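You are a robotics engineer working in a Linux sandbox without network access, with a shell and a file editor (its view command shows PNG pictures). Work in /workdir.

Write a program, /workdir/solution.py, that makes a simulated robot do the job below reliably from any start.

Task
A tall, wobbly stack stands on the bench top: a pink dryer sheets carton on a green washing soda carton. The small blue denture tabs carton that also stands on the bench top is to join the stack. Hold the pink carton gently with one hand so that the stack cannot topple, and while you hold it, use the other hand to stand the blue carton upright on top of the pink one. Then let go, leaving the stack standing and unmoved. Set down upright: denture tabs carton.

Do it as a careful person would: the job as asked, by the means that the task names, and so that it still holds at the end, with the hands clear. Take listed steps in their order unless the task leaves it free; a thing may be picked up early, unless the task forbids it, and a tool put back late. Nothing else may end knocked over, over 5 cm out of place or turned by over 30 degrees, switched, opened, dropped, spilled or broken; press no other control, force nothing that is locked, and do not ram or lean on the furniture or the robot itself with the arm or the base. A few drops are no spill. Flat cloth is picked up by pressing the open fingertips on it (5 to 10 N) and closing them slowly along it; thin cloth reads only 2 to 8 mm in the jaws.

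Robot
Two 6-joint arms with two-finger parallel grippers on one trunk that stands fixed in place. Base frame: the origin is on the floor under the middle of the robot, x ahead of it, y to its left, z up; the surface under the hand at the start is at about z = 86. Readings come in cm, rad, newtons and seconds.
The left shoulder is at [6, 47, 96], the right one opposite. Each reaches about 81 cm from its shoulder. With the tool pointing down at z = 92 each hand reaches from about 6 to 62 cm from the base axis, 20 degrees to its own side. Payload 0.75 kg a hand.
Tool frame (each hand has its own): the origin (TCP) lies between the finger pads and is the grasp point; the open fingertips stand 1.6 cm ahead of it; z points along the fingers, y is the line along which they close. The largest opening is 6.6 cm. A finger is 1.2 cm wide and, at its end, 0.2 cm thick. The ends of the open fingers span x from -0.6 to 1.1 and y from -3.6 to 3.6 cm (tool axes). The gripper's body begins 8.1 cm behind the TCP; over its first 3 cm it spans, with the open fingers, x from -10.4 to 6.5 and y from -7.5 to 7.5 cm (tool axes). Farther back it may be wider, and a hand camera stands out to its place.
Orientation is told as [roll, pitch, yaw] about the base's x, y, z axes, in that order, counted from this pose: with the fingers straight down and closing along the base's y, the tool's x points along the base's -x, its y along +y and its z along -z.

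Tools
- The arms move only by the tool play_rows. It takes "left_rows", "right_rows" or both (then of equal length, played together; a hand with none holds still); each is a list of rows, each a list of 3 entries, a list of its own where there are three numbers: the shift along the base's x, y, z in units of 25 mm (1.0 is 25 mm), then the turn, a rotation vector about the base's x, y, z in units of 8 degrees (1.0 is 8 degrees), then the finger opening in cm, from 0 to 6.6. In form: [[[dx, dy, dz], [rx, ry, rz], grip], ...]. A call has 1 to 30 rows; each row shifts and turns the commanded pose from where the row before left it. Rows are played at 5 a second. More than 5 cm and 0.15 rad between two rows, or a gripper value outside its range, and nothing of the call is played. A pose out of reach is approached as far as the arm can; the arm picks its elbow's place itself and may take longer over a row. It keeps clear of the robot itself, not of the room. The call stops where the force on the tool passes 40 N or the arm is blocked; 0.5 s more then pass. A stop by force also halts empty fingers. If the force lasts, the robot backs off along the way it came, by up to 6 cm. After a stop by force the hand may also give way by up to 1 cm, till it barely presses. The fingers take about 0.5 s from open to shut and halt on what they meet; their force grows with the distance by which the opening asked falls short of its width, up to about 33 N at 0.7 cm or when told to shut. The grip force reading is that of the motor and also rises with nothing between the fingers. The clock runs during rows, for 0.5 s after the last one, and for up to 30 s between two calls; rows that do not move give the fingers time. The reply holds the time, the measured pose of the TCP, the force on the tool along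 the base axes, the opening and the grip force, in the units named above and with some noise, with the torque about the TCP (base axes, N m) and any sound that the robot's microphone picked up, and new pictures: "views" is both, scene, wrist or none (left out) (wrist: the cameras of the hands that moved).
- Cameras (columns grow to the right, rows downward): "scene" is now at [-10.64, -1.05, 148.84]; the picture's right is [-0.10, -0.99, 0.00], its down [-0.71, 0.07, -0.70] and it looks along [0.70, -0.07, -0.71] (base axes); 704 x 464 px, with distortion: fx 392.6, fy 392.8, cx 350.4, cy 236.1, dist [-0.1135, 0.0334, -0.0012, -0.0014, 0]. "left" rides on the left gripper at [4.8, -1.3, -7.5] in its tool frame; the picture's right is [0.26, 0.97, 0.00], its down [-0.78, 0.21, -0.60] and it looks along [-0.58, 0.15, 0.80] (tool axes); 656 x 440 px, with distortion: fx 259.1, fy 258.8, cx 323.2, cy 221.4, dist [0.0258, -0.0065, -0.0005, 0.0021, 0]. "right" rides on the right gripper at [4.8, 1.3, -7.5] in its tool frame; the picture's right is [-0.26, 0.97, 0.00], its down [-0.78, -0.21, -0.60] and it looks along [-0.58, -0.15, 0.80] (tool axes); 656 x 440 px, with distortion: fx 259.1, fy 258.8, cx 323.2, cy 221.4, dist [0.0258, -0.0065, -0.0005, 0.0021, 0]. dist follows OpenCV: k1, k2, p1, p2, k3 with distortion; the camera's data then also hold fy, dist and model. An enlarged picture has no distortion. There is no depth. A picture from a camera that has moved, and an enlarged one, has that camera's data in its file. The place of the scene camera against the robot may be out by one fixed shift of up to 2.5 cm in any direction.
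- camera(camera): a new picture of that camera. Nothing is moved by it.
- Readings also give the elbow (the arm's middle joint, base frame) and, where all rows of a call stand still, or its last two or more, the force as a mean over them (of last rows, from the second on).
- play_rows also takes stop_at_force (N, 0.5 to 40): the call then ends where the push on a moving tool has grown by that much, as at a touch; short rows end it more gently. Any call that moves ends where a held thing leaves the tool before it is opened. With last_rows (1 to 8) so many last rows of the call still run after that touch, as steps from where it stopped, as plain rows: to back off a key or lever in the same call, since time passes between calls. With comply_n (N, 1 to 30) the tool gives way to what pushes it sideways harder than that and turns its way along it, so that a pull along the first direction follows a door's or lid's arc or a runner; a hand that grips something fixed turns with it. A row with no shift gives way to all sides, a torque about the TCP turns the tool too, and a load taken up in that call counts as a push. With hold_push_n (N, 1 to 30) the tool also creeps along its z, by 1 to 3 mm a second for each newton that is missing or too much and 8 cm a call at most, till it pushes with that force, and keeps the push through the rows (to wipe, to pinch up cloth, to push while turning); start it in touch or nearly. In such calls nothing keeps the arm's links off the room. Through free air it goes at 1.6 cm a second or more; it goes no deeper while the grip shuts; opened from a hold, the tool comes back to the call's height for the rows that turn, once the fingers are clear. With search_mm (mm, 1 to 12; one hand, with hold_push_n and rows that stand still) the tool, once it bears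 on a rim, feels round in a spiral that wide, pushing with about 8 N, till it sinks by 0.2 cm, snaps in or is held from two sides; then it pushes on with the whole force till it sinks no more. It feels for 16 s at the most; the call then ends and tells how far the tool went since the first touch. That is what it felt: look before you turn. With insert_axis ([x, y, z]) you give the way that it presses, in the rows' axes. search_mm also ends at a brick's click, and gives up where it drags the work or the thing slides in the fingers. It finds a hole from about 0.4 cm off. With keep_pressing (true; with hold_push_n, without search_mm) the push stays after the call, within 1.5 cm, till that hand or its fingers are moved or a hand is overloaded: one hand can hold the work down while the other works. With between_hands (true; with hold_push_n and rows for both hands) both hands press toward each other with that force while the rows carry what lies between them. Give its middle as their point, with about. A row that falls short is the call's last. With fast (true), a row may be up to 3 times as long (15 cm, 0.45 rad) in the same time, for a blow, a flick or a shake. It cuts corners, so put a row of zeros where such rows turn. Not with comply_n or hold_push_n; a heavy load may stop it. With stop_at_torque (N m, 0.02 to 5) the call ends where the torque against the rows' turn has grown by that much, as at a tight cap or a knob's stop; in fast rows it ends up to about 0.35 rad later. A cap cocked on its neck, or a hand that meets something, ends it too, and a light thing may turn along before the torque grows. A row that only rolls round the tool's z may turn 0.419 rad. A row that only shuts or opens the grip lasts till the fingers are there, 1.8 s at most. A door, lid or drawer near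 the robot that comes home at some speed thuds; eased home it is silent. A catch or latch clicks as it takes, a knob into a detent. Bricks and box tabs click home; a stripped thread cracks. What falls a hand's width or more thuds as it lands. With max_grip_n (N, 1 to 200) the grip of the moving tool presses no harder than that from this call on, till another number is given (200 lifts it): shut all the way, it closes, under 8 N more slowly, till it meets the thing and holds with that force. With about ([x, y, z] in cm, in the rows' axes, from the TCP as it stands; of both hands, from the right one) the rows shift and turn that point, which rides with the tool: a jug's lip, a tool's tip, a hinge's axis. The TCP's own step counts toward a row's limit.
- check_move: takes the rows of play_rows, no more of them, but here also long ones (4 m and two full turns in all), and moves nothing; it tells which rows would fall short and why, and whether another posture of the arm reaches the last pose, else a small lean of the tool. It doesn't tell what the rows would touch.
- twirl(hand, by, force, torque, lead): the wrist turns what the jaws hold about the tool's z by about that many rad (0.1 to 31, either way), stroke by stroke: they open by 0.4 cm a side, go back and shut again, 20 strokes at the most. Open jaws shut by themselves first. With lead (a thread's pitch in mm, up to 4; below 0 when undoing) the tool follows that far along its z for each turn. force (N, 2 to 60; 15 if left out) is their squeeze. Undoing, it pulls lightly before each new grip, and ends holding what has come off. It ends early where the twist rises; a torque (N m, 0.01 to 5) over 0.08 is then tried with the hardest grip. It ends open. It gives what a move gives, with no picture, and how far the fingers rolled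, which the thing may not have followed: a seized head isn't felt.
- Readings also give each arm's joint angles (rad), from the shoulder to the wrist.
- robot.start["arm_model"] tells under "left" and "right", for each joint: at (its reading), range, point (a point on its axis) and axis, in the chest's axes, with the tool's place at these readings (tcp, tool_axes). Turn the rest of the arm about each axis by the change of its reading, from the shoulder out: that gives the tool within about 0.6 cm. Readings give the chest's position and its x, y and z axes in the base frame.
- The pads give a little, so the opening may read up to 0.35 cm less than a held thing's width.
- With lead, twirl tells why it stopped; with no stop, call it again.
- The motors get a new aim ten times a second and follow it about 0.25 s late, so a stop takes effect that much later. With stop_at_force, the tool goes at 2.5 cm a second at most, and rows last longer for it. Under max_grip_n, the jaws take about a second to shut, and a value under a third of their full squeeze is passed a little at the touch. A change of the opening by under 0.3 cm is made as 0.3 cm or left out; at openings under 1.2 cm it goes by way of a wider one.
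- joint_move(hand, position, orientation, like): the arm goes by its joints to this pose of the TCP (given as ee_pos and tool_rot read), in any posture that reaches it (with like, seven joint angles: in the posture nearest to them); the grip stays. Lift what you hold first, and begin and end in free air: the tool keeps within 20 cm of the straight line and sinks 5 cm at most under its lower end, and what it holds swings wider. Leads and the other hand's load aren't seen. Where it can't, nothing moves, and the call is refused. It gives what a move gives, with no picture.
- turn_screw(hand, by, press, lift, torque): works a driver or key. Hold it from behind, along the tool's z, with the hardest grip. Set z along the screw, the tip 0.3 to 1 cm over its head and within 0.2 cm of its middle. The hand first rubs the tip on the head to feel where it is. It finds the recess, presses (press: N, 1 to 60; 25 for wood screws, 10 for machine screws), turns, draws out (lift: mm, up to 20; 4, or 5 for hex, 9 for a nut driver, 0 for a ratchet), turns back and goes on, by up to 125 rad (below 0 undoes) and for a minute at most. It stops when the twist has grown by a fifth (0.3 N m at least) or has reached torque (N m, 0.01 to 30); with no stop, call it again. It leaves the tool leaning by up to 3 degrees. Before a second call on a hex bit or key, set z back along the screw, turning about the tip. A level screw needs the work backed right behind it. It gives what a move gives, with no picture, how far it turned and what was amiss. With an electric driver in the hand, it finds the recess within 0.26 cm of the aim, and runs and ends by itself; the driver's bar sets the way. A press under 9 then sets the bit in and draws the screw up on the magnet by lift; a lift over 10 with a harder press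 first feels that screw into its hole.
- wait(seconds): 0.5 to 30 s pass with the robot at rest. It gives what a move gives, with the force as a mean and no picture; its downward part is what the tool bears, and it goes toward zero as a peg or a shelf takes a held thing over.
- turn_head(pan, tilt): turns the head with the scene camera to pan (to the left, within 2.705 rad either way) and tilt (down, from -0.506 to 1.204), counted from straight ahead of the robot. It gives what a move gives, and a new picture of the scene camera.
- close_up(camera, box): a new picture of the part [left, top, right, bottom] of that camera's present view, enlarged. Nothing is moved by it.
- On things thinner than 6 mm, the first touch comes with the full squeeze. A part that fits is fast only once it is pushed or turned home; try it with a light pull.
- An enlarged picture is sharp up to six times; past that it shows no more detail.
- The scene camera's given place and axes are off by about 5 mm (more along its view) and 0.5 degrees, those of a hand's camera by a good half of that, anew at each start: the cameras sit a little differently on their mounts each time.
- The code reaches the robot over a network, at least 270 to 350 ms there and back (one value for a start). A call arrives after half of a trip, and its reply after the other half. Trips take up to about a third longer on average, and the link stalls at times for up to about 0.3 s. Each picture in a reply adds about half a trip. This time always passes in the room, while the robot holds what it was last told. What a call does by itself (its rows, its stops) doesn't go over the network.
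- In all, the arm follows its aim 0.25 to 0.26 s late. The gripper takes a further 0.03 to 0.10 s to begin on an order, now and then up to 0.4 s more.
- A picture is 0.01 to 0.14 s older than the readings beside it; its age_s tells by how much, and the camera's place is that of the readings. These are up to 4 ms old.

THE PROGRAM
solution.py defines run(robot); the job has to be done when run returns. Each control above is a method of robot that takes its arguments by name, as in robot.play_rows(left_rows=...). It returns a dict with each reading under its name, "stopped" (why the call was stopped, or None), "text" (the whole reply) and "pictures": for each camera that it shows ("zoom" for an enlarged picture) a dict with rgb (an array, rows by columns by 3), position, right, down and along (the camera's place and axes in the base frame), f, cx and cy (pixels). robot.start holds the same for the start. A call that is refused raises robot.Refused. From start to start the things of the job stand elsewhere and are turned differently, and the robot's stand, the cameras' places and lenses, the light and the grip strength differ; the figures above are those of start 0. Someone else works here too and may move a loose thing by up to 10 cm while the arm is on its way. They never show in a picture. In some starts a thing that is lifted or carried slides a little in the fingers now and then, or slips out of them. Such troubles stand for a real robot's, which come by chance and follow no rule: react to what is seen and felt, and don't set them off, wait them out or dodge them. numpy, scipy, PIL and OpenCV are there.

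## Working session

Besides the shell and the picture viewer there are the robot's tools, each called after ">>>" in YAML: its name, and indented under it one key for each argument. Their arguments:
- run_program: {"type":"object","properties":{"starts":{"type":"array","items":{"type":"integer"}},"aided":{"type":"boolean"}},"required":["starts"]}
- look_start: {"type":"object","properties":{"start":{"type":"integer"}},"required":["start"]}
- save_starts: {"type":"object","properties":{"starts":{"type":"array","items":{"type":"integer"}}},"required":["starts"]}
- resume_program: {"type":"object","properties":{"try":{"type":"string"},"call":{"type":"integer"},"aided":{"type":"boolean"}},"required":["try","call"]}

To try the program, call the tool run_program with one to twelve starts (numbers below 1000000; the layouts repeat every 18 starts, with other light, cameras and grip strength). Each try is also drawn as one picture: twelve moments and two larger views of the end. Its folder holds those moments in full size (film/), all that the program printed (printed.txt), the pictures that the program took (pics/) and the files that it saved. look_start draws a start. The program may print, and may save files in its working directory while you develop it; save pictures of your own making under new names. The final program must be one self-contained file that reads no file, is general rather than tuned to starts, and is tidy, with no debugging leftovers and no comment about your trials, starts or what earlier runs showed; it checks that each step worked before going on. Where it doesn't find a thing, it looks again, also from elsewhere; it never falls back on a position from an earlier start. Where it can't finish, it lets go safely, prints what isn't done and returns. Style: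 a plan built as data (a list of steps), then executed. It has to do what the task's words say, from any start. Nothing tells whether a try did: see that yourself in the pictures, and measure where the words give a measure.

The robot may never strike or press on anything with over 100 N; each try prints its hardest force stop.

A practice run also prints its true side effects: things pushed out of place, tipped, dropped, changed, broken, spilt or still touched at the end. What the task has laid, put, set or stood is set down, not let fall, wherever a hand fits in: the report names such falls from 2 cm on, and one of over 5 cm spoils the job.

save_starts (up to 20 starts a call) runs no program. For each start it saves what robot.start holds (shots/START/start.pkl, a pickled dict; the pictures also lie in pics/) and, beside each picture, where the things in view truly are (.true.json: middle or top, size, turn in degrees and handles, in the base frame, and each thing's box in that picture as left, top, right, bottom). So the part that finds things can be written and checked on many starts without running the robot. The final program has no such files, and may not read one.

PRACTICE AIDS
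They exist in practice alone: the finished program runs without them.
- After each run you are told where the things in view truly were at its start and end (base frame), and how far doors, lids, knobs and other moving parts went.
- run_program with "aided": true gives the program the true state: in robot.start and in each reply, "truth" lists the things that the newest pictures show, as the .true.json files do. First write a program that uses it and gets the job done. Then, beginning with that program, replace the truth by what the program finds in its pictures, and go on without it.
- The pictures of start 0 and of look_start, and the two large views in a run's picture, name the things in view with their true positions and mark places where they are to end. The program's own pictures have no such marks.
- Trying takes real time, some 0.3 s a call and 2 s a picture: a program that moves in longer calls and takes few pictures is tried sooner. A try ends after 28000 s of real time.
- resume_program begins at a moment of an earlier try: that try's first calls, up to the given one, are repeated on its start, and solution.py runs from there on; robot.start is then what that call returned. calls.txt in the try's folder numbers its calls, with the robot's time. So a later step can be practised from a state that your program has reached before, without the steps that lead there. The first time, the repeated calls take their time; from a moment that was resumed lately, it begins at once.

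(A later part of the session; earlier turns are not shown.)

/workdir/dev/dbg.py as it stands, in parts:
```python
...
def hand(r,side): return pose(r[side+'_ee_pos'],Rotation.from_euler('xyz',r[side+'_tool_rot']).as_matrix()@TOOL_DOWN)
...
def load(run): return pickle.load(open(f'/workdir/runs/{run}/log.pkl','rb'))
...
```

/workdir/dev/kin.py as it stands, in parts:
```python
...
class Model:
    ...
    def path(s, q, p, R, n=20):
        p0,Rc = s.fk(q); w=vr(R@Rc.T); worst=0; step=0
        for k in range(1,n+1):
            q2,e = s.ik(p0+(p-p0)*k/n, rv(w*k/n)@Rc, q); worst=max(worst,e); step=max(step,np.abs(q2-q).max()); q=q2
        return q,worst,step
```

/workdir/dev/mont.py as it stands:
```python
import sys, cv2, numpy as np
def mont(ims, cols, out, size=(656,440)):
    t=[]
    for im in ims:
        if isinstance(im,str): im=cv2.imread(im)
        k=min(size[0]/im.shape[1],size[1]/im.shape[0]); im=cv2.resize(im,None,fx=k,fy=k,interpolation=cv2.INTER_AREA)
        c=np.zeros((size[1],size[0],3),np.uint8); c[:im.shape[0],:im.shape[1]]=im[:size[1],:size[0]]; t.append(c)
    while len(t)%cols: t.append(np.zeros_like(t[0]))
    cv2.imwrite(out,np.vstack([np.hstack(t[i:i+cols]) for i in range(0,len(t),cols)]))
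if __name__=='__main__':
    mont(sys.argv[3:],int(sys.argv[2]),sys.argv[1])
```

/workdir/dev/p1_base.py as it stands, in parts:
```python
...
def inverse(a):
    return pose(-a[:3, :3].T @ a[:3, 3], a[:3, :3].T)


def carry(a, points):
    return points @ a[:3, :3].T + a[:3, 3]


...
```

```bash
cd /workdir; cat dev/p5_job.py dev/footer.py dev/build.py dev/dbg.py dev/summ.py
```

```text
# ---------------------------------------------------------------- the job

STEADYING_FORCE, CARRYING_FORCE = 6.0, 10.0
LIKELY_THERE = (0.7, 0.7, 0.5, DEG, DEG, 3 * DEG)


class Job:
    """What is known of the cartons and the hands, and the steps that work on them."""

    def __init__(self, robot):
        self.robot, self.head = robot, Head(robot)
        self.arms = [Arm(robot, "right"), Arm(robot, "left")]
        self.pink = self.blue = self.planner = self.grip = self.holder = None
        self.held = {}
        self.ways_out = {arm: [] for arm in self.arms}

    # ------------------------------------------------------------ skills

    def travel(self, arm, hand, bend, **options):
        """Go round the obstacles to a hand pose."""
        goal = arm.solve(hand, bend)
        held = self.held.get(arm)
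        route = goal is not None and self.planner.route(arm, arm.posture, goal, held, None if self.held else self.blue)
        if not route:
            raise Trouble(f"the {arm.side} arm finds no clear way")
        return arm.swing(route, 3.0 if held is None else 2.0, **options)

    def sight(self, arm, reply, carton, box, shift, angle):
        """Work out where the hand truly is from how its camera sees a carton of known pose."""
        view = View(reply["pictures"][arm.side], arm.hand @ arm.mount)
        hide_fingers(view, arm.hand, arm.width)
        seen = Finder(view, carton).fit(box, [shift] * 3 + [angle] * 3)
        say("sight", carton.name, box, seen, hand=arm.hand, mount=arm.mount, side=arm.side, spread=(shift, angle))  # DEV
        if not credible(seen, 0.4):
            raise Trouble(f"the {arm.side} hand does not see the {carton.name} where it was")
        arm.is_at(box @ inverse(seen.pose) @ arm.hand)

    def take(self, grip, carton, force):
        """Steer the open hand round a carton by its camera, and close it."""
        arm, box = grip.arm, grip.box
        hand = box @ grip.grasp
        reply = self.travel(arm, lookout(hand), grip.bend, views="wrist")
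        if self.head.confirm(carton, box, LIKELY_THERE) is None:
            raise Trouble(f"the {carton.name} is no longer where it was")
        self.sight(arm, reply, carton, box, 2.0, 4 * DEG)
        play = (OPEN - 2 * carton.half[1]) / 2
        outside = np.abs(grip.grasp[::2, 2]) @ carton.half[::2] + grip.grasp[:3, 3] @ grip.grasp[:3, 2] + 1.7
        self.ways_out[arm] = [nudged(backed(hand, 9, 2), -arm.offset, -arm.twist)]
        shift, angle = 0.8, 2 * DEG
        for back in (outside + 1.0, outside / 2, 0):
            goal = backed(hand, back)
            for _ in range(5):
                self.sight(arm, arm.glide(goal, views="wrist"), carton, box, shift, angle)
                shift, angle = 0.3, 0.7 * DEG
                miss = carry(inverse(goal), arm.hand[:3, 3] + 1.6 * arm.hand[:3, 2]) - (0, 0, 1.6)
                say("  miss", f"back {back:.1f} {miss.round(2)} {(turn_between(goal, arm.hand) / DEG).round(1)} off {arm.offset.round(2)} tw {(arm.twist / DEG).round(1)}")  # DEV
                if (abs(miss[1]) < 0.3 * play and np.linalg.norm(miss) < 0.8
                        and np.linalg.norm(turn_between(goal, arm.hand)) < 3 * DEG):
                    break
            else:
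                raise Trouble(f"the {arm.side} hand cannot line up with the {carton.name}")
            if back:
                self.ways_out[arm].append(nudged(goal, -arm.offset, -arm.twist))
        arm.grip(0, force)
        say("  gripped", f"width {arm.width}")  # DEV
        if abs(arm.width + 0.15 - 2 * carton.half[1]) > 0.45:
            raise Trouble(f"the {arm.side} hand has not got the {carton.name}")

    def let_go(self, arm):
        """Open a hand and draw it out the way it came in."""
        if arm.opening < OPEN:
            arm.rest()
            arm.grip(OPEN, CARRYING_FORCE)
        self.held.pop(arm, None)
        if arm is self.holder:
            self.holder = None
        while self.ways_out[arm]:
            arm.glide(nudged(self.ways_out[arm].pop(), arm.offset, arm.twist))

    def lift(self, grip):
        arm = grip.arm
        self.take(grip, BLUE, CARRYING_FORCE)
        self.held[arm], self.ways_out[arm] = inverse(arm.hand) @ grip.box, []
        arm.glide(backed(arm.hand, 0, 4))
        self.check_load(arm)

    @staticmethod
    def check_load(arm):
        if arm.width < 2 * BLUE.half[1] - 0.7:
            raise Trouble(f"the blue carton has slipped out of the {arm.side} hand")

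    def see_load(self, arm, shift, angle, pink=None):
        """Measure how the blue carton hangs in the hand and, if asked, where the pink one is."""
        self.check_load(arm)
        guess = arm.hand @ self.held[arm]
        view = self.head.close_up((BLUE, guess), *[(PINK, pink)] * (pink is not None))
        seen = Finder(view, BLUE).fit(guess, [shift] * 3 + [angle] * 3)
        say("load", BLUE.name, guess, seen)  # DEV
        if not credible(seen, 0.4):
            raise Trouble("the blue carton cannot be made out in the hand")
        self.held[arm] = inverse(arm.hand) @ seen.pose
        if pink is not None:
            below = Finder(view, PINK).fit(pink, LIKELY_THERE)
            say("below", PINK.name, pink, below)  # DEV
            if not credible(below, 0.4):
                raise Trouble("the pink carton cannot be made out under the blue one")
            pink = below.pose
        return seen.pose, pink

    def lower(self, arm, spot):
        """Lower the blue carton till the hand sinks no farther, which means that it stands."""
        hand = spot @ inverse(self.held[arm])
        for depth in np.arange(0.7, 2.6, 0.6):
            goal = backed(hand, 0, -depth)
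            arm.glide(goal, 0.35, learn=False)
            say("  lower", f"depth {depth:.1f} miss {(arm.hand[:3, 3] - goal[:3, 3]).round(2)}")  # DEV
            if arm.hand[2, 3] - goal[2, 3] > 0.55:
                arm.rest()
                return
        raise Trouble("the blue carton finds nothing to stand on")

    def leave(self, arm, back, up):
        """Let go of the blue carton where it stands."""
        self.blue = arm.hand @ self.held[arm]
        self.ways_out[arm] = [nudged(backed(arm.hand, share * back, share * up), -arm.offset, -arm.twist)
                              for share in (1, 0.5)]
        self.let_go(arm)

    def park(self, arm):
        self.travel(arm, nudged(arm.chain.links(arm.home)[2][0], arm.offset, arm.twist), 1)

    def regroup(self):
        for arm in self.arms:
            if arm is not self.holder and np.abs(arm.posture - arm.home).max() > 0.2:
                self.let_go(arm)
                self.park(arm)

    # ------------------------------------------------------------ steps

    def align_cameras(self):
        for arm in self.arms:
            mount = calibrate_mount(self.robot.start["pictures"][arm.side], arm.mount)
            if mount is None:
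                mount = calibrate_mount(self.robot.camera(camera=arm.side)["pictures"][arm.side], arm.mount)
            if mount is not None:
                arm.mount = mount

    def find_stack(self):
        foot = BENCH_Z + 2 * GREEN.half[2]
        box = self.head.search(PINK, foot)
        self.head.raise_by(foot + PINK.half[2] - box[2, 3])
        self.pink = standing((*box[:2, 3], foot + PINK.half[2]), yaw_of(box))
        self.planner = Planner(self.arms, self.pink)

    def find_blue(self):
        box = self.head.search(BLUE, BENCH_Z)
        eye, height = self.head.wide.camera[:3, 3], BENCH_Z + BLUE.half[2]
        if tilt_of(box) > 8 * DEG or abs(box[2, 3] - height) > 2:
            raise Trouble("the blue carton does not stand on the bench")
        self.blue = standing(eye + (box[:3, 3] - eye) * (height - eye[2]) / (box[2, 3] - eye[2]), yaw_of(box))

    def choose_grip(self):
        """Find a grip from the side; where there is none, first move the carton to where there is."""
        arms = sorted(self.arms, key=lambda arm: np.linalg.norm(arm.chain.links(arm.home)[1][0] - self.blue[:3, 3]))
        for arm in arms:
            if arm is self.holder:
                self.let_go(arm)
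                self.park(arm)
            self.grip = self.planner.side_grip(arm, self.blue)
            if self.grip is not None:
                say("grip", f"{arm.side} az {yaw_of(self.grip.box) / DEG:.0f} bend {self.grip.bend}")  # DEV
                return
            shift = self.planner.shift(arm, self.blue)
            if shift is not None:
                say("shift", f"{arm.side} az {yaw_of(shift[0].box) / DEG:.0f} dip {np.arcsin(-shift[0].grasp[2, 2]) / DEG:.0f} to {shift[1][:2, 3].round()} {yaw_of(shift[1]) / DEG:.0f}")  # DEV
                self.move_on_bench(*shift)
                self.find_blue()
                self.grip = next(filter(None, (self.planner.side_grip(each, self.blue) for each in arms)), None)
                if self.grip is not None:
                    return
                break
        raise Trouble("no hand has room to take the blue carton")

    def move_on_bench(self, grip, spot):
        arm = grip.arm
        self.lift(grip)
        self.travel(arm, backed(spot @ inverse(self.held[arm]), 0, 3), grip.bend)
        self.see_load(arm, 1.0, 4 * DEG)
        arm.glide(backed(spot @ inverse(self.held[arm]), 0, 1.2))
        self.lower(arm, spot)
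        self.leave(arm, 9, 2)
        self.park(arm)

    def hold_pink(self):
        arm = self.planner.other(self.grip.arm)
        if self.holder is not arm:
            self.take(self.planner.hold(arm), PINK, STEADYING_FORCE)
            self.holder = arm
            self.head.confirm(PINK, self.pink, LIKELY_THERE)  # DEV

    def pick_up_blue(self):
        self.lift(self.grip)

    def stand_blue(self):
        arm, bend, pink = self.grip.arm, self.grip.bend, self.pink

        def spot():
            found = self.planner.spot_on_stack(arm, self.held[arm], bend, pink)
            if found is None:
                raise Trouble(f"the {arm.side} arm does not reach the top of the stack")
            return found

        self.travel(arm, backed(spot() @ inverse(self.held[arm]), 10, 4), bend)
        _, pink = self.see_load(arm, 1.5, 6 * DEG, pink)
        target = spot()
        for height in (3.0, 1.2, 1.2, 1.2, 1.2):
            target = pose(carry(pink, UP * (PINK.half[2] + BLUE.half[2])), target[:3, :3])
            arm.glide(backed(target @ inverse(self.held[arm]), 0, height))
            blue, pink = self.see_load(arm, 0.6, 2 * DEG, pink)
            miss = blue[:3, 3] - carry(pink, UP * (PINK.half[2] + BLUE.half[2] + height))
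            say("  hover", f"{miss.round(2)} tilt {tilt_of(blue) / DEG:.1f}")  # DEV
            if height < 2 and np.linalg.norm(miss[:2]) < 0.4 and tilt_of(blue) < 2 * DEG:
                break
        else:
            raise Trouble("the blue carton cannot be lined up over the pink one")
        self.lower(arm, pose(carry(pink, UP * (PINK.half[2] + BLUE.half[2])), target[:3, :3]))
        blue, pink = self.see_load(arm, 0.4, 1.5 * DEG, pink)
        say("  stands", f"{(blue[:3, 3] - carry(pink, UP * (PINK.half[2] + BLUE.half[2]))).round(2)} tilt {tilt_of(blue) / DEG:.1f}")  # DEV
        self.leave(arm, 11, 3)

    def release_pink(self):
        self.let_go(self.holder)

    def check_stack(self):
        view = self.head.close_up((BLUE, self.blue), (PINK, self.pink))
        say("end", BLUE.name, self.blue, Finder(view, BLUE).fit(self.blue, LIKELY_THERE))  # DEV
        say("end", PINK.name, self.pink, Finder(view, PINK).fit(self.pink, LIKELY_THERE))  # DEV


Step = namedtuple("Step", "words action again_from")

FIND_BLUE = "find the blue carton"
PLAN = [
    Step("align the hand cameras", Job.align_cameras, "align the hand cameras"),
    Step("find the stack", Job.find_stack, "find the stack"),
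    Step(FIND_BLUE, Job.find_blue, FIND_BLUE),
    Step("choose a grip on the blue carton", Job.choose_grip, FIND_BLUE),
    Step("hold the pink carton", Job.hold_pink, "find the stack"),
    Step("pick up the blue carton", Job.pick_up_blue, FIND_BLUE),
    Step("stand the blue carton on the pink one", Job.stand_blue, FIND_BLUE),
    Step("let go of the pink carton", Job.release_pink, "let go of the pink carton"),
    Step("check the stack", Job.check_stack, FIND_BLUE),
]
SETBACKS = 4


def run(robot):
    job, names = Job(robot), [step.words for step in PLAN]
    index, setbacks = 0, 0
    while index < len(PLAN):
        step = PLAN[index]
        say("==", step.words)  # DEV
        try:
            step.action(job)
            index += 1
        except (Trouble, robot.Refused) as trouble:
            print(f"Could not {step.words}: {trouble}.")
            say("!!", str(trouble))  # DEV
            setbacks += 1
            if setbacks > SETBACKS:
                print("Not done: " + ", ".join(names[index:]) + ".")
                return
            job.regroup()
            index = names.index(step.again_from)


# ---- development only
import pickle, traceback
np.set_printoptions(precision=2, suppress=True, linewidth=200)
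CALLS, NOTES, LINES = [], [], []

def say(tag, what, guess=None, seen=None, **more):
    text = f"{tag} {what}"
    if seen is not None:
        text += f" d {(seen.pose[:3, 3] - guess[:3, 3]).round(2)} {(turn_between(guess, seen.pose) / DEG).round(1)} s {seen.support:.2f} m {seen.match:.2f}"
        NOTES.append(dict(tag=tag, what=what, call=len(CALLS) - 1, guess=guess, pose=seen.pose, support=seen.support, match=seen.match, **more))
    LINES.append(f"[{len(CALLS)}] " + text)

class Logged:
    def __init__(self, robot):
        self._robot, self.start, self.Refused = robot, robot.start, robot.Refused
        self._last = {}
    def __getattr__(self, name):
        def call(**kw):
            reply = getattr(self._robot, name)(**kw)
            CALLS.append((name, kw, reply))
            if reply.get("stopped"):
                LINES.append(f"[{len(CALLS)}] STOP {reply['stopped']}")
            for line in reply.get("text", "").split("\n"):
                if "sound" in line.lower():
                    LINES.append(f"[{len(CALLS)}] {line}")
            for t in reply.get("truth") or []:
                if t["name"] in ("dryer sheets box", "washing soda box", "denture tabs box"):
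                    now = (t["centre"], t["yaw"], t["tilt"])
                    if self._last.get(t["name"]) != now:
                        LINES.append(f"[{len(CALLS)}]     truth {t['name'][:5]} {now}")
                    self._last[t["name"]] = now
            return reply
        return call

_run = run
def run(robot):
    try:
        _run(Logged(robot))
    except Exception:
        LINES.append(traceback.format_exc()); print(traceback.format_exc()[-600:])
    times = [r["time_s"] for _, _, r in CALLS if "time_s" in r]
    print("calls", len(CALLS), "time", times[-1] if times else 0)
    open("log.txt", "w").write("\n".join(LINES) + "\n")
    pickle.dump(dict(start=robot.start, calls=CALLS, notes=NOTES), open("log.pkl", "wb"))
import sys,glob,re
src=''.join(open(f).read() for f in sorted(glob.glob('/workdir/dev/p[1-5]_*.py')))
if sys.argv[1:]==['final']:
    src=''.join(l for l in src.splitlines(True) if not l.rstrip().endswith('# DEV'))
else:
    src+=open('/workdir/dev/footer.py').read()
compile(src,'solution.py','exec'); open('/workdir/solution.py','w').write(src); print(len(src.splitlines()),'lines')
import sys,pickle,glob,json,time
src=''.join(open(f).read() for f in sorted(glob.glob('/workdir/dev/p[1-5]_*.py')))
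exec(compile(src,'sol','exec'))
from mont import mont
def say(*a,**k): pass
np.set_printoptions(precision=2,suppress=True,linewidth=200)
def draw(view,carton,box,im=None):
    im=(view.rgb[:,:,::-1]*255).astype(np.uint8).copy() if im is None else im
    f=Finder(view,carton); pts,inked,edge,out,shown,found=f._edges(box,2)
    u=view.pixels(carry(box,pts)); g=np.abs(((u-edge)*out).sum(1))<1.2
    for a,s,fo,ok in zip(u,shown,found,g):
        cv2.circle(im,tuple(int(round(x)) for x in a),1,(0,255,0) if fo and ok else (0,0,255) if s else (255,0,255),-1)
    return im
def tpose(t): return standing(np.array(t['centre'])+[0,0,0.05*(t['size'][2]==10.5 and t['centre'][2]==91.2)],t['yaw']*DEG)
def hand(r,side): return pose(r[side+'_ee_pos'],Rotation.from_euler('xyz',r[side+'_tool_rot']).as_matrix()@TOOL_DOWN)
def mount_of(st,side): return calibrate_mount(st['pictures'][side],inverse(hand(st,side))@View.stated_camera(st['pictures'][side]))
class Fake:
    def __init__(s,n): s.start=pickle.load(open(f'/workdir/shots/{n}/start.pkl','rb'))
def layout(s):
    T={t['name']:t for t in json.load(open(f'/workdir/shots/{s}/pics/000_scene.true.json'))['things']}
    return tpose(T['dryer sheets box']),tpose(T['denture tabs box'])
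def load(run): return pickle.load(open(f'/workdir/runs/{run}/log.pkl','rb'))
CART={c.name:c for c in (PINK,GREEN,BLUE)}
TN={'pink carton':'dryer sheets box','blue carton':'denture tabs box','green carton':'washing soda box'}
def view_of(L,n):
    """the view that note n was made in"""
    if n['tag']=='sight':
        for k in range(n['call'],-1,-1):
            r=L['calls'][k][2]
            if n['side'] in r.get('pictures',{}): break
        v=View(r['pictures'][n['side']],n['hand']@n['mount']); hide_fingers(v,n['hand'],r.get(n['side']+'_grip_width',6.6)); return v
    class Rb:
        start=L['start']
        def close_up(s,**k): return L['calls'][n['call']][2]
    h=Head(Rb()); h.gaze=lambda *a:None
    p=[m for m in L['notes'] if m['what']=='pink carton' and m['tag']=='confirm' and m['support']>0.5][0]
    if n['call']>p['call']: h.lift=108.5-p['pose'][2,3]
    return h.close_up((CART[n['what']],n['guess']))
def truth_at(L,call,what):
    for k in range(call,-1,-1):
        for t in L['calls'][k][2].get('truth') or []:
            if t['name']==TN[what]: return t
import sys,glob,re
from dbg import *
for d in sorted(glob.glob(f'/workdir/runs/{sys.argv[1]}_start*'),key=lambda d:int(d.split('start')[1])):
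    T=open(d+'/log.txt').read().split('\n'); L=load(d.split('/')[-1])
    sup={}
    for n in L['notes']: k=n['tag']+n['what'][0]; sup[k]=min(sup.get(k,(9,9)),(round(n['support'],2),round(n['match'],2)))
    print(d.split('/')[-1],len(L['calls']),' '.join(f'{k}:{a:.2f}/{b:.2f}' for k,(a,b) in sup.items() if a<0.65))
    for l in T:
        if re.search(r'!!|STOP|ound|\] (grip|shift) |Trace|stands',l): print('   ',l[:170])
```

```bash
cd /workdir; cat runs/008_start22/log.txt | cut -c1-200; cat runs/008_start22/calls.txt | cut -c1-200; ls runs/008_start22 runs/008_start22/pics runs/008_start22/film; cat runs/008_start22/printed.txt
```

```text
[0] == align the hand cameras
[0] == find the stack
[1]     truth dryer ([41.0, 5.0, 108.5], -90.0, 0)
[1]     truth dentu ([36.9, -15.8, 91.2], -43.0, 0)
[2] confirm pink carton d [ 0.06 -0.04 -0.12] [0.1 0.3 0.4] s 0.74 m 0.95
[2] == find the blue carton
[4] confirm blue carton d [-0.   -0.09 -0.17] [0.1 0.3 0. ] s 0.94 m 0.82
[4] == choose a grip on the blue carton
[4] shift right az 137 dip 60 to [ 39. -19.] 75
[5]     truth washi ([41.0, 5.0, 93.5], -90.0, 0)
[7] confirm blue carton d [ 0.34 -0.1  -0.43] [ 0.2 -0.   0. ] s 0.95 m 0.82
[7] sight blue carton d [ 0.67  0.18 -0.67] [ 0.8 -2.3  1.5] s 0.91 m 0.85
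[8] sight blue carton d [-0.01 -0.21  0.07] [-0.2 -0.1  0.4] s 0.88 m 0.83
[8]   miss back 5.5 [ 0.28 -0.03  0.36] [ 0.   0.5 -0.2] off [-0.11  0.12  0.5 ] tw [-0.6  2.4 -1.9]
[9] sight blue carton d [ 0.01 -0.02 -0.03] [ 0.2  0.1 -0.1] s 0.91 m 0.86
[9]   miss back 2.3 [-0.05  0.1   0.01] [-0.3  0.   0.2] off [-0.13  0.17  0.53] tw [-0.8  2.3 -1.8]
[10] sight blue carton d [0.   0.   0.01] [ 0.1  0.  -0. ] s 0.92 m 0.88
[10]   miss back 0.0 [-0.2   0.05 -0.07] [ 0.1 -0.3  0.3] off [-0.14  0.17  0.52] tw [-0.9  2.3 -1.7]
[11]     truth dentu ([36.9, -15.8, 91.3], -43.0, 0)
[11]   gripped width 4.43
[12]     truth dentu ([37.0, -16.0, 92.2], -43.0, 0)
[13] STOP stopped in row 11 (right hand): the held thing left the tool; the commanded pose is now the measured one
[13]     truth dentu ([44.6, -14.2, 88.2], -57.0, 90)
[13] !! the right arm was stopped: stopped in row 11 (right hand): the held thing left the tool; the commanded pose is now the measured one
[16] == find the blue carton
[20] !! the blue carton is nowhere to be seen
[20] == find the blue carton
[24] !! the blue carton is nowhere to be seen
[24] == find the blue carton
[28] !! the blue carton is nowhere to be seen
[28] == find the blue carton
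[32] !! the blue carton is nowhere to be seen
1 1.4 s turn_head
2 3.4 s close_up
3 5.2 s turn_head
4 6.1 s close_up
5 13.6 s play_rows
6 14.8 s play_rows
7 15.3 s close_up
8 19.1 s play_rows
9 21.7 s play_rows
10 24.2 s play_rows
11 28.5 s play_rows
12 31.1 s play_rows
13 34.6 s play_rows
14 35.8 s play_rows
15 38.6 s play_rows
16 44.7 s play_rows
17 46.0 s turn_head
18 48.4 s turn_head
19 51.1 s turn_head
20 53.7 s turn_head
21 56.4 s turn_head
22 59.0 s turn_head
23 61.8 s turn_head
24 64.5 s turn_head
25 67.0 s turn_head
26 69.4 s turn_head
27 72.2 s turn_head
28 74.8 s turn_head
29 77.4 s turn_head
30 79.9 s turn_head
31 82.6 s turn_head
32 85.2 s turn_head
runs/008_start22:
calls.txt
film
film.png
log.pkl
log.txt
pics
printed.txt
solution.py

runs/008_start22/film:
00_0s.png
01_5s.png
02_24s.png
03_39s.png
04_46s.png
05_51s.png
06_59s.png
07_64s.png
08_69s.png
09_75s.png
10_83s.png
11_86s.png

runs/008_start22/pics:
000_left.json
000_left.png
000_right.json
000_right.png
000_scene.json
000_scene.png
001_scene.json
001_scene.png
002_zoom.json
002_zoom.png
003_scene.json
003_scene.png
004_zoom.json
004_zoom.png
007_right.json
007_right.png
008_zoom.json
008_zoom.png
009_right.json
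009_right.png
011_right.json
011_right.png
012_right.json
012_right.png
023_scene.json
023_scene.png
024_scene.json
024_scene.png
025_scene.json
025_scene.png
026_scene.json
026_scene.png
027_scene.json
027_scene.png
028_scene.json
028_scene.png
029_scene.json
029_scene.png
030_scene.json
030_scene.png
031_scene.json
031_scene.png
032_scene.json
032_scene.png
033_scene.json
033_scene.png
034_scene.json
034_scene.png
035_scene.json
035_scene.png
036_scene.json
036_scene.png
037_scene.json
037_scene.png
038_scene.json
038_scene.png
Could not choose a grip on the blue carton: the right arm was stopped: stopped in row 11 (right hand): the held thing left the tool; the commanded pose is now the measured one.
Could not find the blue carton: the blue carton is nowhere to be seen.
Could not find the blue carton: the blue carton is nowhere to be seen.
Could not find the blue carton: the blue carton is nowhere to be seen.
Could not find the blue carton: the blue carton is nowhere to be seen.
Not done: find the blue carton, choose a grip on the blue carton, hold the pink carton, pick up the blue carton, stand the blue carton on the pink one, let go of the pink carton, check the stack.
calls 32 time 85.2
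```

View /workdir/start0/pics/000_scene.png

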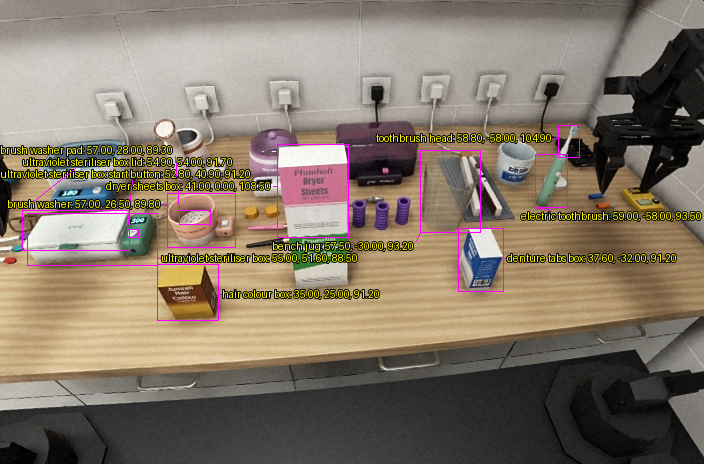

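```bash
cd /workdir/dev; cat > t22.py <<'E'
from dbg import *
L=load('008_start22')
for k in (9,10,11,12):
    n,kw,r=L['calls'][k]
    print(k+1,n,{a:(b if 'rows' not in a else len(b)) for a,b in kw.items()})
    print(r['text'][:1500])
    print([t for t in r['truth'] if 'dent' in t['name']])
print(L['calls'][11][1])
print(L['calls'][12][1])
E
python3 t22.py
```

```text
10 play_rows {'right_rows': 7, 'views': 'wrist'}
time_s: 24.2
left_ee_pos: [29.98, 47.0, 115.81]
left_tool_rot: [0.002, 0.01, 0.002]
left_contact_force: [-0.2, 0.4, -0.5]
left_torque: [-0.03, -0.05, 0.03]
left_grip_width: 6.61
left_grip_force: 0.1
left_joint angles: [0.002, -0.337, 0.0, 1.585, -0.002, 1.904, 0.003]
left_elbow: [1.69, 47.01, 126.3]
right_ee_pos: [37.01, -15.77, 94.83]
right_tool_rot: [-0.049, -0.501, 2.447]
right_contact_force: [-7.0, -3.8, -1.5]
right_torque: [0.13, -0.1, -0.1]
right_grip_width: 6.61
right_grip_force: 0.0
right_joint angles: [0.572, 0.37, 0.0, 1.52, 0.501, 1.384, -1.99]
right_elbow: [19.79, -38.11, 121.8]
right joints allow a turn about the tool's z of: [5.061, -1.047]
chest position: [0.0, -0.02, 96.02]
chest axes: [[1.0, 0.0, 0.0], [0.0, 1.0, 0.0], [0.0, 0.0, 1.0]]
head pan, tilt: [-0.099, 0.78]
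[{'name': 'denture tabs box', 'centre': [36.9, -15.8, 91.2], 'size': [7.8, 4.5, 10.5], 'yaw': -43.0, 'tilt': 0, 'foot_top_z': [86.0, 96.5]}]
11 play_rows {'right_rows': 8, 'max_grip_n': 10.0}
time_s: 28.5
left_ee_pos: [29.98, 47.0, 115.81]
left_tool_rot: [0.002, 0.01, 0.002]
left_contact_force: [-0.4, 0.0, 0.4]
left_mean force: [-0.48, 0.22, -0.32]
left_torque: [0.0, -0.04, -0.02]
left_grip_width: 6.61
left_grip_force: 0.2
left_joint angles: [0.002, -0.335, 0.0, 1.585, -0.002, 1.904, 0.003]
left_elbow: [1.69, 47.01, 126.3]
right_ee_pos: [37.04, -15.78, 94.86]
right_tool_rot: [-0.051, -0.501, 2.447]
right_contact_force: [-2.0, 0.0, -0.2]
right_mean force: [-2.9, -1.01, -0.87]
right_torque: [0.11, -0.07, -0.1]
right_grip_width: 4.43
right_grip_force: 8.9
right_joint angles: [0.572, 0.37, 0.0, 1.52, 0.501, 1.384, -1.99]
right_elbow: [19.79, -38.11, 121.8]
right joints allow a turn about the tool's z of: [5.061, -1.047]
chest position: [0.0, -0.02, 96.02]
chest axes: [[1.0, 0.0, 0.0], [0.0, 1.0, 0.0], [0.0, 0.0, 1.0]]
head pan, tilt: [-0.099, 0.78]
[{'name': 'denture tabs box', 'centre': [36.9, -15.8, 91.3], 'size': [7.8, 4.5, 10.5], 'yaw': -43.0, 'tilt': 0, 'foot_top_z': [86.0, 96.5]}]
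12 play_rows {'right_rows': 9}
time_s: 31.1
left_ee_pos: [29.98, 47.0, 115.81]
left_tool_rot: [0.002, 0.01, 0.002]
left_contact_force: [0.3, 0.1, -0.2]
left_torque: [0.0, -0.03, -0.02]
left_grip_width: 6.61
left_grip_force: 0.0
left_joint angles: [0.002, -0.335, 0.0, 1.585, -0.002, 1.904, 0.003]
left_elbow: [1.69, 47.01, 126.3]
right_ee_pos: [37.11, -15.8, 98.68]
right_tool_rot: [-0.045, -0.499, 2.447]
right_contact_force: [10.2, 5.5, -0.5]
right_torque: [-0.13, 0.4, 0.16]
right_grip_width: 4.41
right_grip_force: 8.3
right_joint angles: [0.572, 0.342, 0.0, 1.433, 0.49, 1.492, -1.936]
right_elbow: [19.19, -38.5, 122.32]
right joints allow a turn about the tool's z of: [4.887, -1.047]
chest position: [0.0, -0.02, 96.02]
chest axes: [[1.0, 0.0, 0.0], [0.0, 1.0, 0.0], [0.0, 0.0, 1.0]]
head pan, tilt: [-0.099, 0.78]
[{'name': 'denture tabs box', 'centre': [37.0, -16.0, 92.2], 'size': [7.8, 4.5, 10.5], 'yaw': -43.0, 'tilt': 0, 'foot_top_z': [86.9, 97.4]}]
13 play_rows {'right_rows': 29}
time_s: 34.6
left_ee_pos: [29.97, 47.0, 115.81]
left_tool_rot: [0.002, 0.01, 0.002]
left_contact_force: [-0.2, 0.4, -0.3]
left_torque: [-0.02, -0.03, 0.0]
left_grip_width: 6.61
left_grip_force: 0.1
left_joint angles: [0.002, -0.335, 0.0, 1.585, -0.002, 1.904, 0.003]
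left_elbow: [1.69, 47.01, 126.3]
right_ee_pos: [38.25, -17.66, 105.0]
right_tool_rot: [-0.07, -0.527, 1.874]
right_contact_force: [0.6, -0.3, 0.9]
right_torque: [-0.08, -0.1, -0.02]
right_grip_width: 2.65
right_grip_force: 0.1
right_joint angles: [0.52, 0.11, 0.0, 1.559, 0.513, 1.311, -1.431]
right_elbow: [13.99, -42.39, 125.19]
right joints allow a turn about the tool's z of: [4.363, -1.571]
chest position: [0.0, -0.02, 96.02]
chest axes: [[1.0, 0.0, 0.0], [0.0, 1.0, 0.0], [0.0, 0.0, 1.0]]
head pan, tilt: [-0.099, 0.78]
stopped in row 11 (right hand): the held thing left the tool; the commanded pose is now the measured one
[{'name': 'denture tabs box', 'centre': [44.6, -14.2, 88.2], 'size': [7.8, 4.5, 10.5], 'yaw': -57.0, 'tilt': 90, 'foot_top_z': [86.0, 90.5]}]
{'right_rows': [[[-0.020582389180336235, 0.013524856746998637, 0.7285128193215087], [0.10047837292064908, -0.14360814145113412, 0.006964730878681412], 0.0], [[-0.00014584986044212654, -0.02696578752653167, 0.2552038428919559], [-0.01893116719686476, -0.012332498585884026, 0.004377733897493558], 0.0], [[-0.00989695932354664, -0.00647189165566715, 0.2668385176853576], [-8.388174064775803e-05, -8.05756742992955e-05, -0.0014404854628247883], 0.0], [[-0.009925596831371309, -0.006458180613805098, 0.26681743833270277], [-6.239091446787303e-05, -6.465931000579185e-05, -0.0014567265995680484], 0.0], [[-0.00995454750400313, -0.0064436796523906995, 0.2667958098583824], [-4.0183522905740766e-05, -4.826752906539825e-05, -0.0014727633166223123], 0.0], [[-0.009983851423569945, -0.0064283892261549624, 0.2667736329899242], [-1.724499384781336e-05, -3.1386145002888895e-05, -0.0014886291910641732], 0.0], [[0.0, 0.0, 0.0], [0.0, 0.0, 0.0], 0.0], [[0.0, 0.0, 0.0], [0.0, 0.0, 0.0], 0.0], [[0.008972084892653243, 0.030848665492211325,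 -0.3972691662421596], [-0.05723958282457913, 0.126827579917397, -0.0021107190099023203], 0.0]]}
{'right_rows': [[[0.038770943333440756, -0.09642902751509155, 0.3998024493273249], [0.0684609839245083, -0.09023033500294673, -0.3102957870611314], 0.0], [[0.024019550661031987, -0.049640008000180556, 0.15914033802598054], [0.01705281853352874, 0.0033205164276881335, -0.27440072647786], 0.0], [[0.02500322347061399, -0.0564952249865911, 0.17551050088691794], [0.022237006277345487, 0.006822814603790484, -0.30301771452585374], 0.0], [[0.02641369312075028, -0.06623385397106034, 0.1988280190858404], [0.0296236492937318, 0.011692403236106156, -0.34374611519588394], 0.0], [[0.027702272522739692, -0.07875870464937265, 0.2276047744544087], [0.03982233779714331, 0.018491696371728955, -0.39407740896618687], 0.0], [[0.030734074472221096, -0.08895338758371736, 0.2554228520349568], [0.04486360602649213, 0.021788425864023627, -0.44290811497150445], 0.0], [[0.041595623189377304, -0.08370786886014799, 0.2701094960637306], [0.023910111351703334, 0.006645078238439536, -0.4674295514303188], 0.0], [[0.04167700418553864, -0.09841139595743868, 0.30322101927591233], [0.04134630918967857, 0.01446058545532961, -0.5222063809113695], 0.0], [[0.03971248265724512, -0.11400737086860317, 0.3345637015856312], [0.06339251165732988, 0.02416940093652542, -0.5727460058620589], 0.0], [[0.06082811579517226, -0.14304409158907277, 0.3176807586978782], [0.01642205027288189, 0.001125254794786367, -0.580039546292832], 0.0], [[0.04912428322610936, -0.10840678899621566, 0.33918784005313685], [0.03861876170195274, 0.013342056840981907, -0.5864962982393718], 0.0], [[0.044220312623136235, -0.11815321802110787, 0.35824679539346677], [0.06721047635026706, 0.018119056968493173, -0.6073779915420356], 0.0], [[0.04164358597037392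, -0.11782706694820319, 0.3519780324696399], [0.06827904578628555, 0.02080028375999721, -0.596671090100333], 0.0], [[-0.026341057866051187, -0.018109989781540037, 0.3147485150290777], [0.02734961437321968, 0.018266349879333826, -0.5037126606708761], 0.0], [[0.04229410977508792, -0.10303498289753606, 0.318018736528802], [0.05299094960782317, 0.015246134665898902, -0.5390721147322058], 0.0], [[0.03641963291148329, -0.10236161069914829, 0.3144809267141738], [0.07542491538712635, 0.012281168865550036, -0.5170198352889053], 0.0], [[0.06552634568164137, 0.07945066801813425, -0.4096878091206804], [0.07845827879666015, 0.030008729661627244, -0.12934980120101727], 0.0], [[0.24033043184963104, 0.1806791930541749, -1.4115952144732318], [-0.13808901011848662, 0.23059116649303557, 0.062076522998081966], 0.0], [[0.02699517593631242, 0.03338901877174152, -0.6587015982509457], [0.010546132416957012, 0.003364167454328112, 0.009924458860878817], 0.0], [[0.005734962234885188, 0.006278388234363774, -0.5896929077034543], [0.002073907244388104, 0.0003802782988946245, 0.0012078538398732613], 0.0], [[-0.009384396597587852, -0.013214151060732603, -0.519135996621003], [-0.004419247539234502, -0.0017629484689663474, -0.004528677974606322], 0.0], [[-0.019254895349078538, -0.026043383643360583, -0.4519438931985803], [-0.008948901603866128, -0.0031585817338880364, -0.007932468645731506], 0.0], [[-0.025188143997561953, -0.03380438114297988, -0.3925009674554417], [-0.01186030249323498, -0.003984264147306341, -0.009722550044749676], 0.0], [[-0.028672747667019393, -0.03839212079085286, -0.34441309374610685], [-0.01370327420551615, -0.0044556613859098645, -0.010580731334401678], 0.0], [[-0.03118610622940139, -0.04173030412524383, -0.3104408601126806], [-0.015114469226263421, -0.0047907945974319, -0.011093182759548119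], 0.0], [[-0.034070724149123065, -0.045589515346615886, -0.29233011542442566], [-0.016728701066759662, -0.005187219122986855, -0.011727293946889693], 0.0], [[0.0, 0.0, 0.0], [0.0, 0.0, 0.0], 0.0], [[0.0, 0.0, 0.0], [0.0, 0.0, 0.0], 0.0], [[0.038449371143732945, -0.04345188711708943, 0.40161065303243504], [0.0725180648566659, -0.12467306011682326, -0.02218860590226251], 0.0]]}
```

View /workdir/runs/008_start22/film.png

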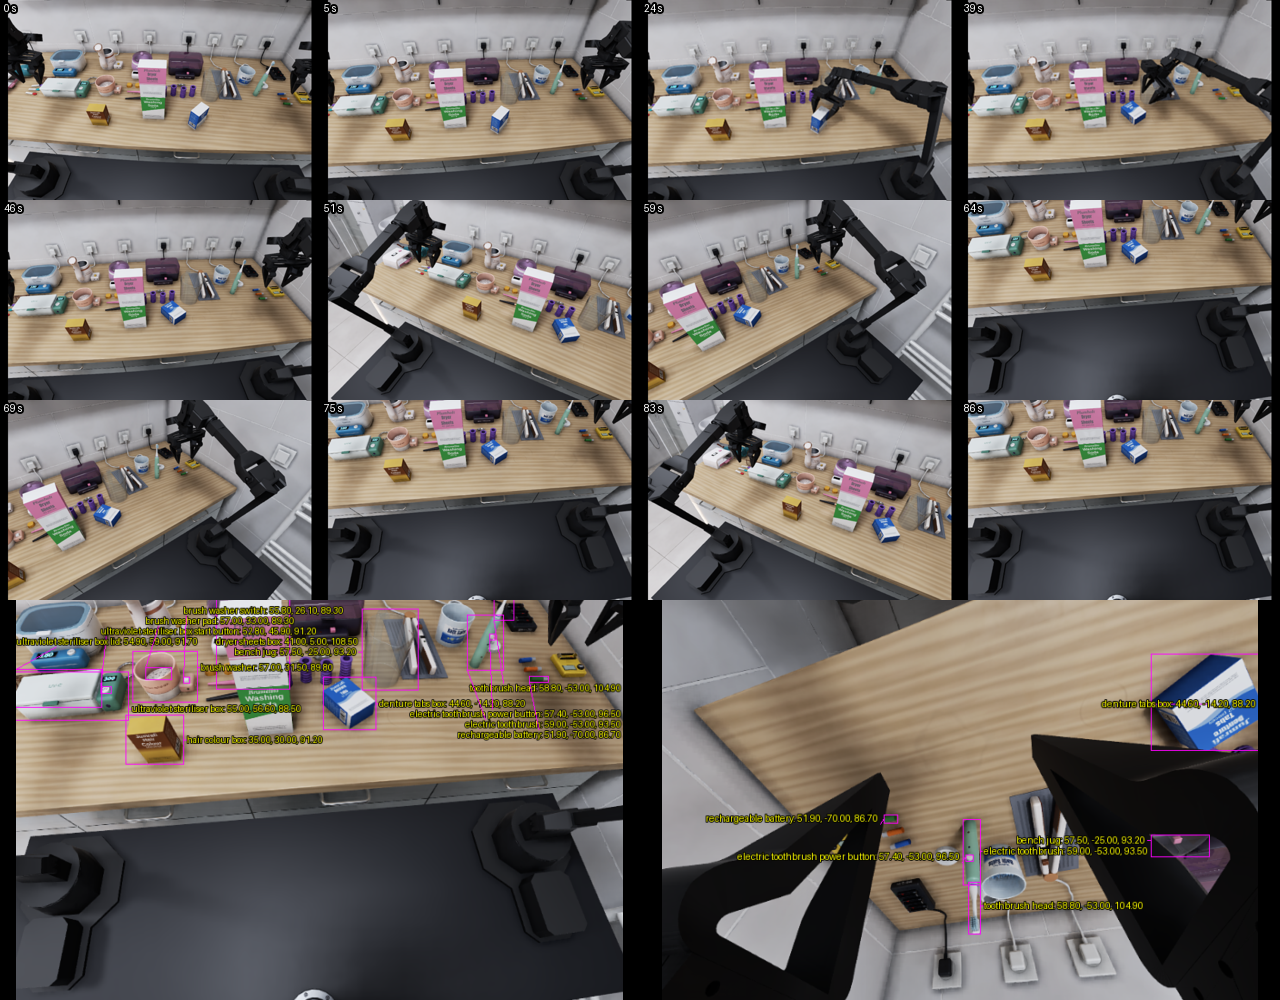

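```bash
cd /workdir/dev; cat > t23.py <<'E'
from dbg import *
import os
for d in sorted(glob.glob('/workdir/runs/00[678]_start*')):
    L=load(os.path.basename(d)); out=[]; ref=None
    for k,(n,kw,r) in enumerate(L['calls']):
        if n!='play_rows': continue
        t=[t for t in r.get('truth') or [] if 'dent' in t['name']]
        for side in('right','left'):
            if 4.2<r[side+'_grip_width']<4.6 and t and side+'_rows' in kw:
                h=hand(r,side); p=carry(inverse(h),np.array(t[0]['centre']))
                if ref is None: ref=p; out.append('|')
                out.append(f"{k+1}:{(p-ref).round(1)} t{t[0]['tilt']}")
        if all(r[s+'_grip_width']>5 for s in('right','left')): ref=None
    print(os.path.basename(d),' '.join(out)[:330])
E
python3 t23.py
```

```text
006_start0 | 20:[0. 0. 0.] t0 21:[-0.2 -0.3 -0. ] t0 22:[ 1.  -1.7 -0.2] t4 23:[ 1.7 -0.7 -0.3] t10 24:[ 1.6 -0.7 -0.3] t9 26:[ 1.5 -0.5 -0.3] t1 28:[ 1.5 -0.5 -0.2] t1 30:[ 1.4 -0.4 -0.3] t1 32:[ 1.4 -0.5 -0.3] t1 33:[ 1.4 -0.4 -0.2] t0 34:[ 1.3 -0.5 -0.2] t0 36:[ 1.2 -0.5 -0.3] t0
007_start1 | 19:[0. 0. 0.] t0 20:[-0.1  0.1  0. ] t0 21:[-0.5  0.3 -0.1] t6 22:[-0.8  0.3 -0.3] t3 23:[-0.7  0.2 -0.3] t3 25:[-0.8  0.2 -0.3] t1 27:[-0.8  0.2 -0.3] t1 29:[-0.8  0.1 -0.2] t0 30:[-0.8  0.1 -0.3] t0 32:[-0.8  0.1 -0.3] t1
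007_start14 | 11:[0. 0. 0.] t0 12:[ 0.  -0.1  0.1] t1 13:[-0.   0.1 -0.2] t0 15:[-0.   0.1 -0.2] t1 16:[ 0.   0.2 -0.3] t0 17:[ 0.1  0.2 -0.3] t0 18:[-0.   0.2 -0.3] t0 19:[-0.   0.2 -0.3] t0 | 40:[0. 0. 0.] t0 41:[ 0.1 -0.2 -0. ] t0 42:[-0.1 -1.2  0.4] t1 43:[-0.1 -1.1  0.4] t1 45:[-0.  -1.1  0.4] t1 47:[-0.1 -1.1  0.5] t1 49:[-0.  -1.   0
007_start15 | 18:[0. 0. 0.] t0 19:[ 0.  -0.1 -0.1] t0 20:[ 0.6 -0.2  0.5] t5 21:[ 1.6 -0.8  1.3] t6 22:[ 1.8 -0.8  1.3] t6 24:[ 1.8 -1.   1.3] t0 26:[ 1.9 -0.9  1.4] t1 28:[ 1.9 -0.9  1.3] t0 29:[ 1.8 -0.9  1.3] t0 31:[ 1.9 -0.9  1.4] t0
007_start17 
007_start2 
007_start6 | 20:[0. 0. 0.] t0 21:[-0.  -0.1  0.1] t1 22:[0.2 0.  0.2] t8 23:[ 1.2 -0.   0.4] t4 24:[ 1.1 -0.   0.6] t3 26:[1.2 0.1 0.5] t0 28:[1.1 0.  0.6] t2 30:[1.  0.1 0.6] t0 31:[1.  0.1 0.6] t0 33:[1.  0.1 0.6] t0
008_start20 | 10:[0. 0. 0.] t0 11:[0. 0. 0.] t1 12:[ 0.  -0.   0.1] t0 14:[ 0.  -0.1  0.1] t0 15:[ 0. -0.  0.] t0 16:[ 0. -0. -0.] t0 17:[-0.   0.  -0.1] t0 18:[ 0.  -0.  -0.1] t0 | 39:[0. 0. 0.] t0 40:[0.1 0.  0. ] t0 41:[0.  0.2 0. ] t1 42:[-0.   0.2 -0. ] t1 44:[-0.   0.2  0. ] t1 46:[-0.   0.2 -0. ] t1 48:[-0.   0.2  0.1] t0 49:[-0.   0
008_start21 | 21:[0. 0. 0.] t0 22:[0.1 0.2 0. ] t0 23:[0.7 0.8 0.2] t1 24:[ 0.1  0.6 -0.3] t1 25:[ 0.   0.6 -0.2] t2 27:[ 0.1  0.6 -0.2] t1 29:[ 0.2  0.6 -0.3] t1 31:[ 0.1  0.5 -0.3] t1 33:[ 0.1  0.5 -0.2] t0 34:[-0.   0.4 -0.2] t0 36:[-0.   0.4 -0.2] t0
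008_start22 | 11:[0. 0. 0.] t0 12:[1.5 0.2 2.5] t0
008_start23 | 19:[0. 0. 0.] t0 20:[0.1 0.  0.1] t1 21:[-0.1  0.1 -0. ] t2 22:[-0.7  0.5 -0.5] t5 23:[-0.8  0.5 -0.5] t3 25:[-0.8  0.4 -0.6] t1 27:[-0.2  0.4 -0.4] t1 29:[-0.1  0.4 -0.4] t0 31:[-0.1  0.4 -0.5] t1 33:[-0.2  0.4 -0.4] t0 34:[-0.1  0.4 -0.4] t0 36:[-0.2  0.4 -0.4] t0
008_start26 | 20:[0. 0. 0.] t0 21:[ 0.  -0.1  0. ] t0 22:[ 0.6 -0.7  0.2] t2 23:[ 1.6 -1.2  0.7] t8 24:[ 1.8 -1.1  0.6] t5 26:[ 1.9 -1.   0.7] t0 28:[ 1.9 -0.8  0.7] t1 30:[ 2.  -0.7  0.7] t0 31:[ 1.9 -0.8  0.7] t0 33:[ 1.9 -0.7  0.7] t0
008_start27 | 19:[0. 0. 0.] t0 20:[-0.1  0.   0.1] t0 21:[-0.1 -0.3  0.3] t2 22:[ 0.1 -0.5  0.7] t2 23:[ 0.9 -0.6  1.1] t4 25:[ 0.7 -0.6  1.1] t1 27:[ 0.8 -0.5  1.1] t1 29:[ 0.8 -0.6  1.1] t0 30:[ 0.7 -0.6  1.1] t0 32:[ 0.7 -0.6  1.1] t0
008_start28 | 20:[0. 0. 0.] t0 21:[ 0.1  0.1 -0. ] t1 22:[ 1.4  0.6 -0. ] t1 23:[ 1.7  0.6 -0. ] t2 25:[ 1.8  0.5 -0.1] t1 27:[ 1.8  0.4 -0. ] t1 29:[ 1.8  0.5 -0. ] t0 31:[ 1.7  0.5 -0. ] t0 32:[ 1.7  0.4 -0. ] t0 34:[ 1.7  0.4 -0. ] t0
008_start29 | 29:[0. 0. 0.] t0 30:[-0.2  0.4  0. ] t1 31:[-0.9 -0.5 -0.4] t2 33:[-0.9 -0.4 -0.3] t1 34:[-0.8 -0.6 -0.4] t0 35:[-0.7 -0.7 -0.4] t0 36:[-0.7 -0.7 -0.5] t0 37:[-0.7 -0.7 -0.5] t0 | 50:[0. 0. 0.] t0 51:[-0.4  0.2  0. ] t1 52:[-2.5  3.5 -0.3] t8 53:[-2.6  3.4 -0.3] t8 55:[-1.8  3.1 -0.3] t1 57:[-1.8  2.7 -0.2] t2 59:[-1.8  2.4 -0
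008_start30 | 10:[0. 0. 0.] t0 11:[-0.  0.  0.] t0 12:[0.1 0.2 0.6] t1 14:[0.1 0.2 0.6] t1 15:[0.1 0.2 0.6] t1 16:[0.2 0.2 0.5] t0 17:[0.1 0.2 0.4] t0 18:[0.2 0.2 0.4] t0 | 38:[0. 0. 0.] t0 39:[-0.  -0.1  0. ] t1 40:[-0.9 -0.2  0.2] t3 41:[-1.  -0.1  0.3] t3 43:[-1.1 -0.   0.2] t2 45:[-1.  -0.1  0.2] t3 47:[-1.1 -0.2  0.3] t1 48:[-1.  -0.2 
008_start35 | 20:[0. 0. 0.] t0 21:[ 0.1 -0.1  0.1] t0 22:[ 0.1 -0.9  0. ] t6 23:[ 0.4 -1.6 -0.1] t2 24:[ 0.1 -1.5 -0. ] t2 26:[ 0.2 -1.4 -0.1] t2 28:[ 0.1 -1.4 -0.1] t1 30:[ 0.1 -1.4 -0.1] t0 31:[ 0.  -1.4 -0.1] t0 33:[ 0.  -1.3 -0.1] t0
```

```bash
cd /workdir; cat > solution.py <<'E'
def run(robot):
    def show(r):
        t=[t for t in r.get('truth') or [] if 'dent' in t['name']]
        print(r['time_s'], r['right_ee_pos'], r['right_grip_width'], r['right_grip_force'], t and (t[0]['centre'],t[0]['tilt']), r.get('stopped'))
    show(robot.start)
    for k in range(14):
        r=robot.play_rows(right_rows=[[[0,0,0.3 if k<9 else 0],[0,0,0],0]],views='wrist' if k in (0,5,13) else 'none')
        show(r)
        if r['stopped']: break
E
```

```text
(no output)
```

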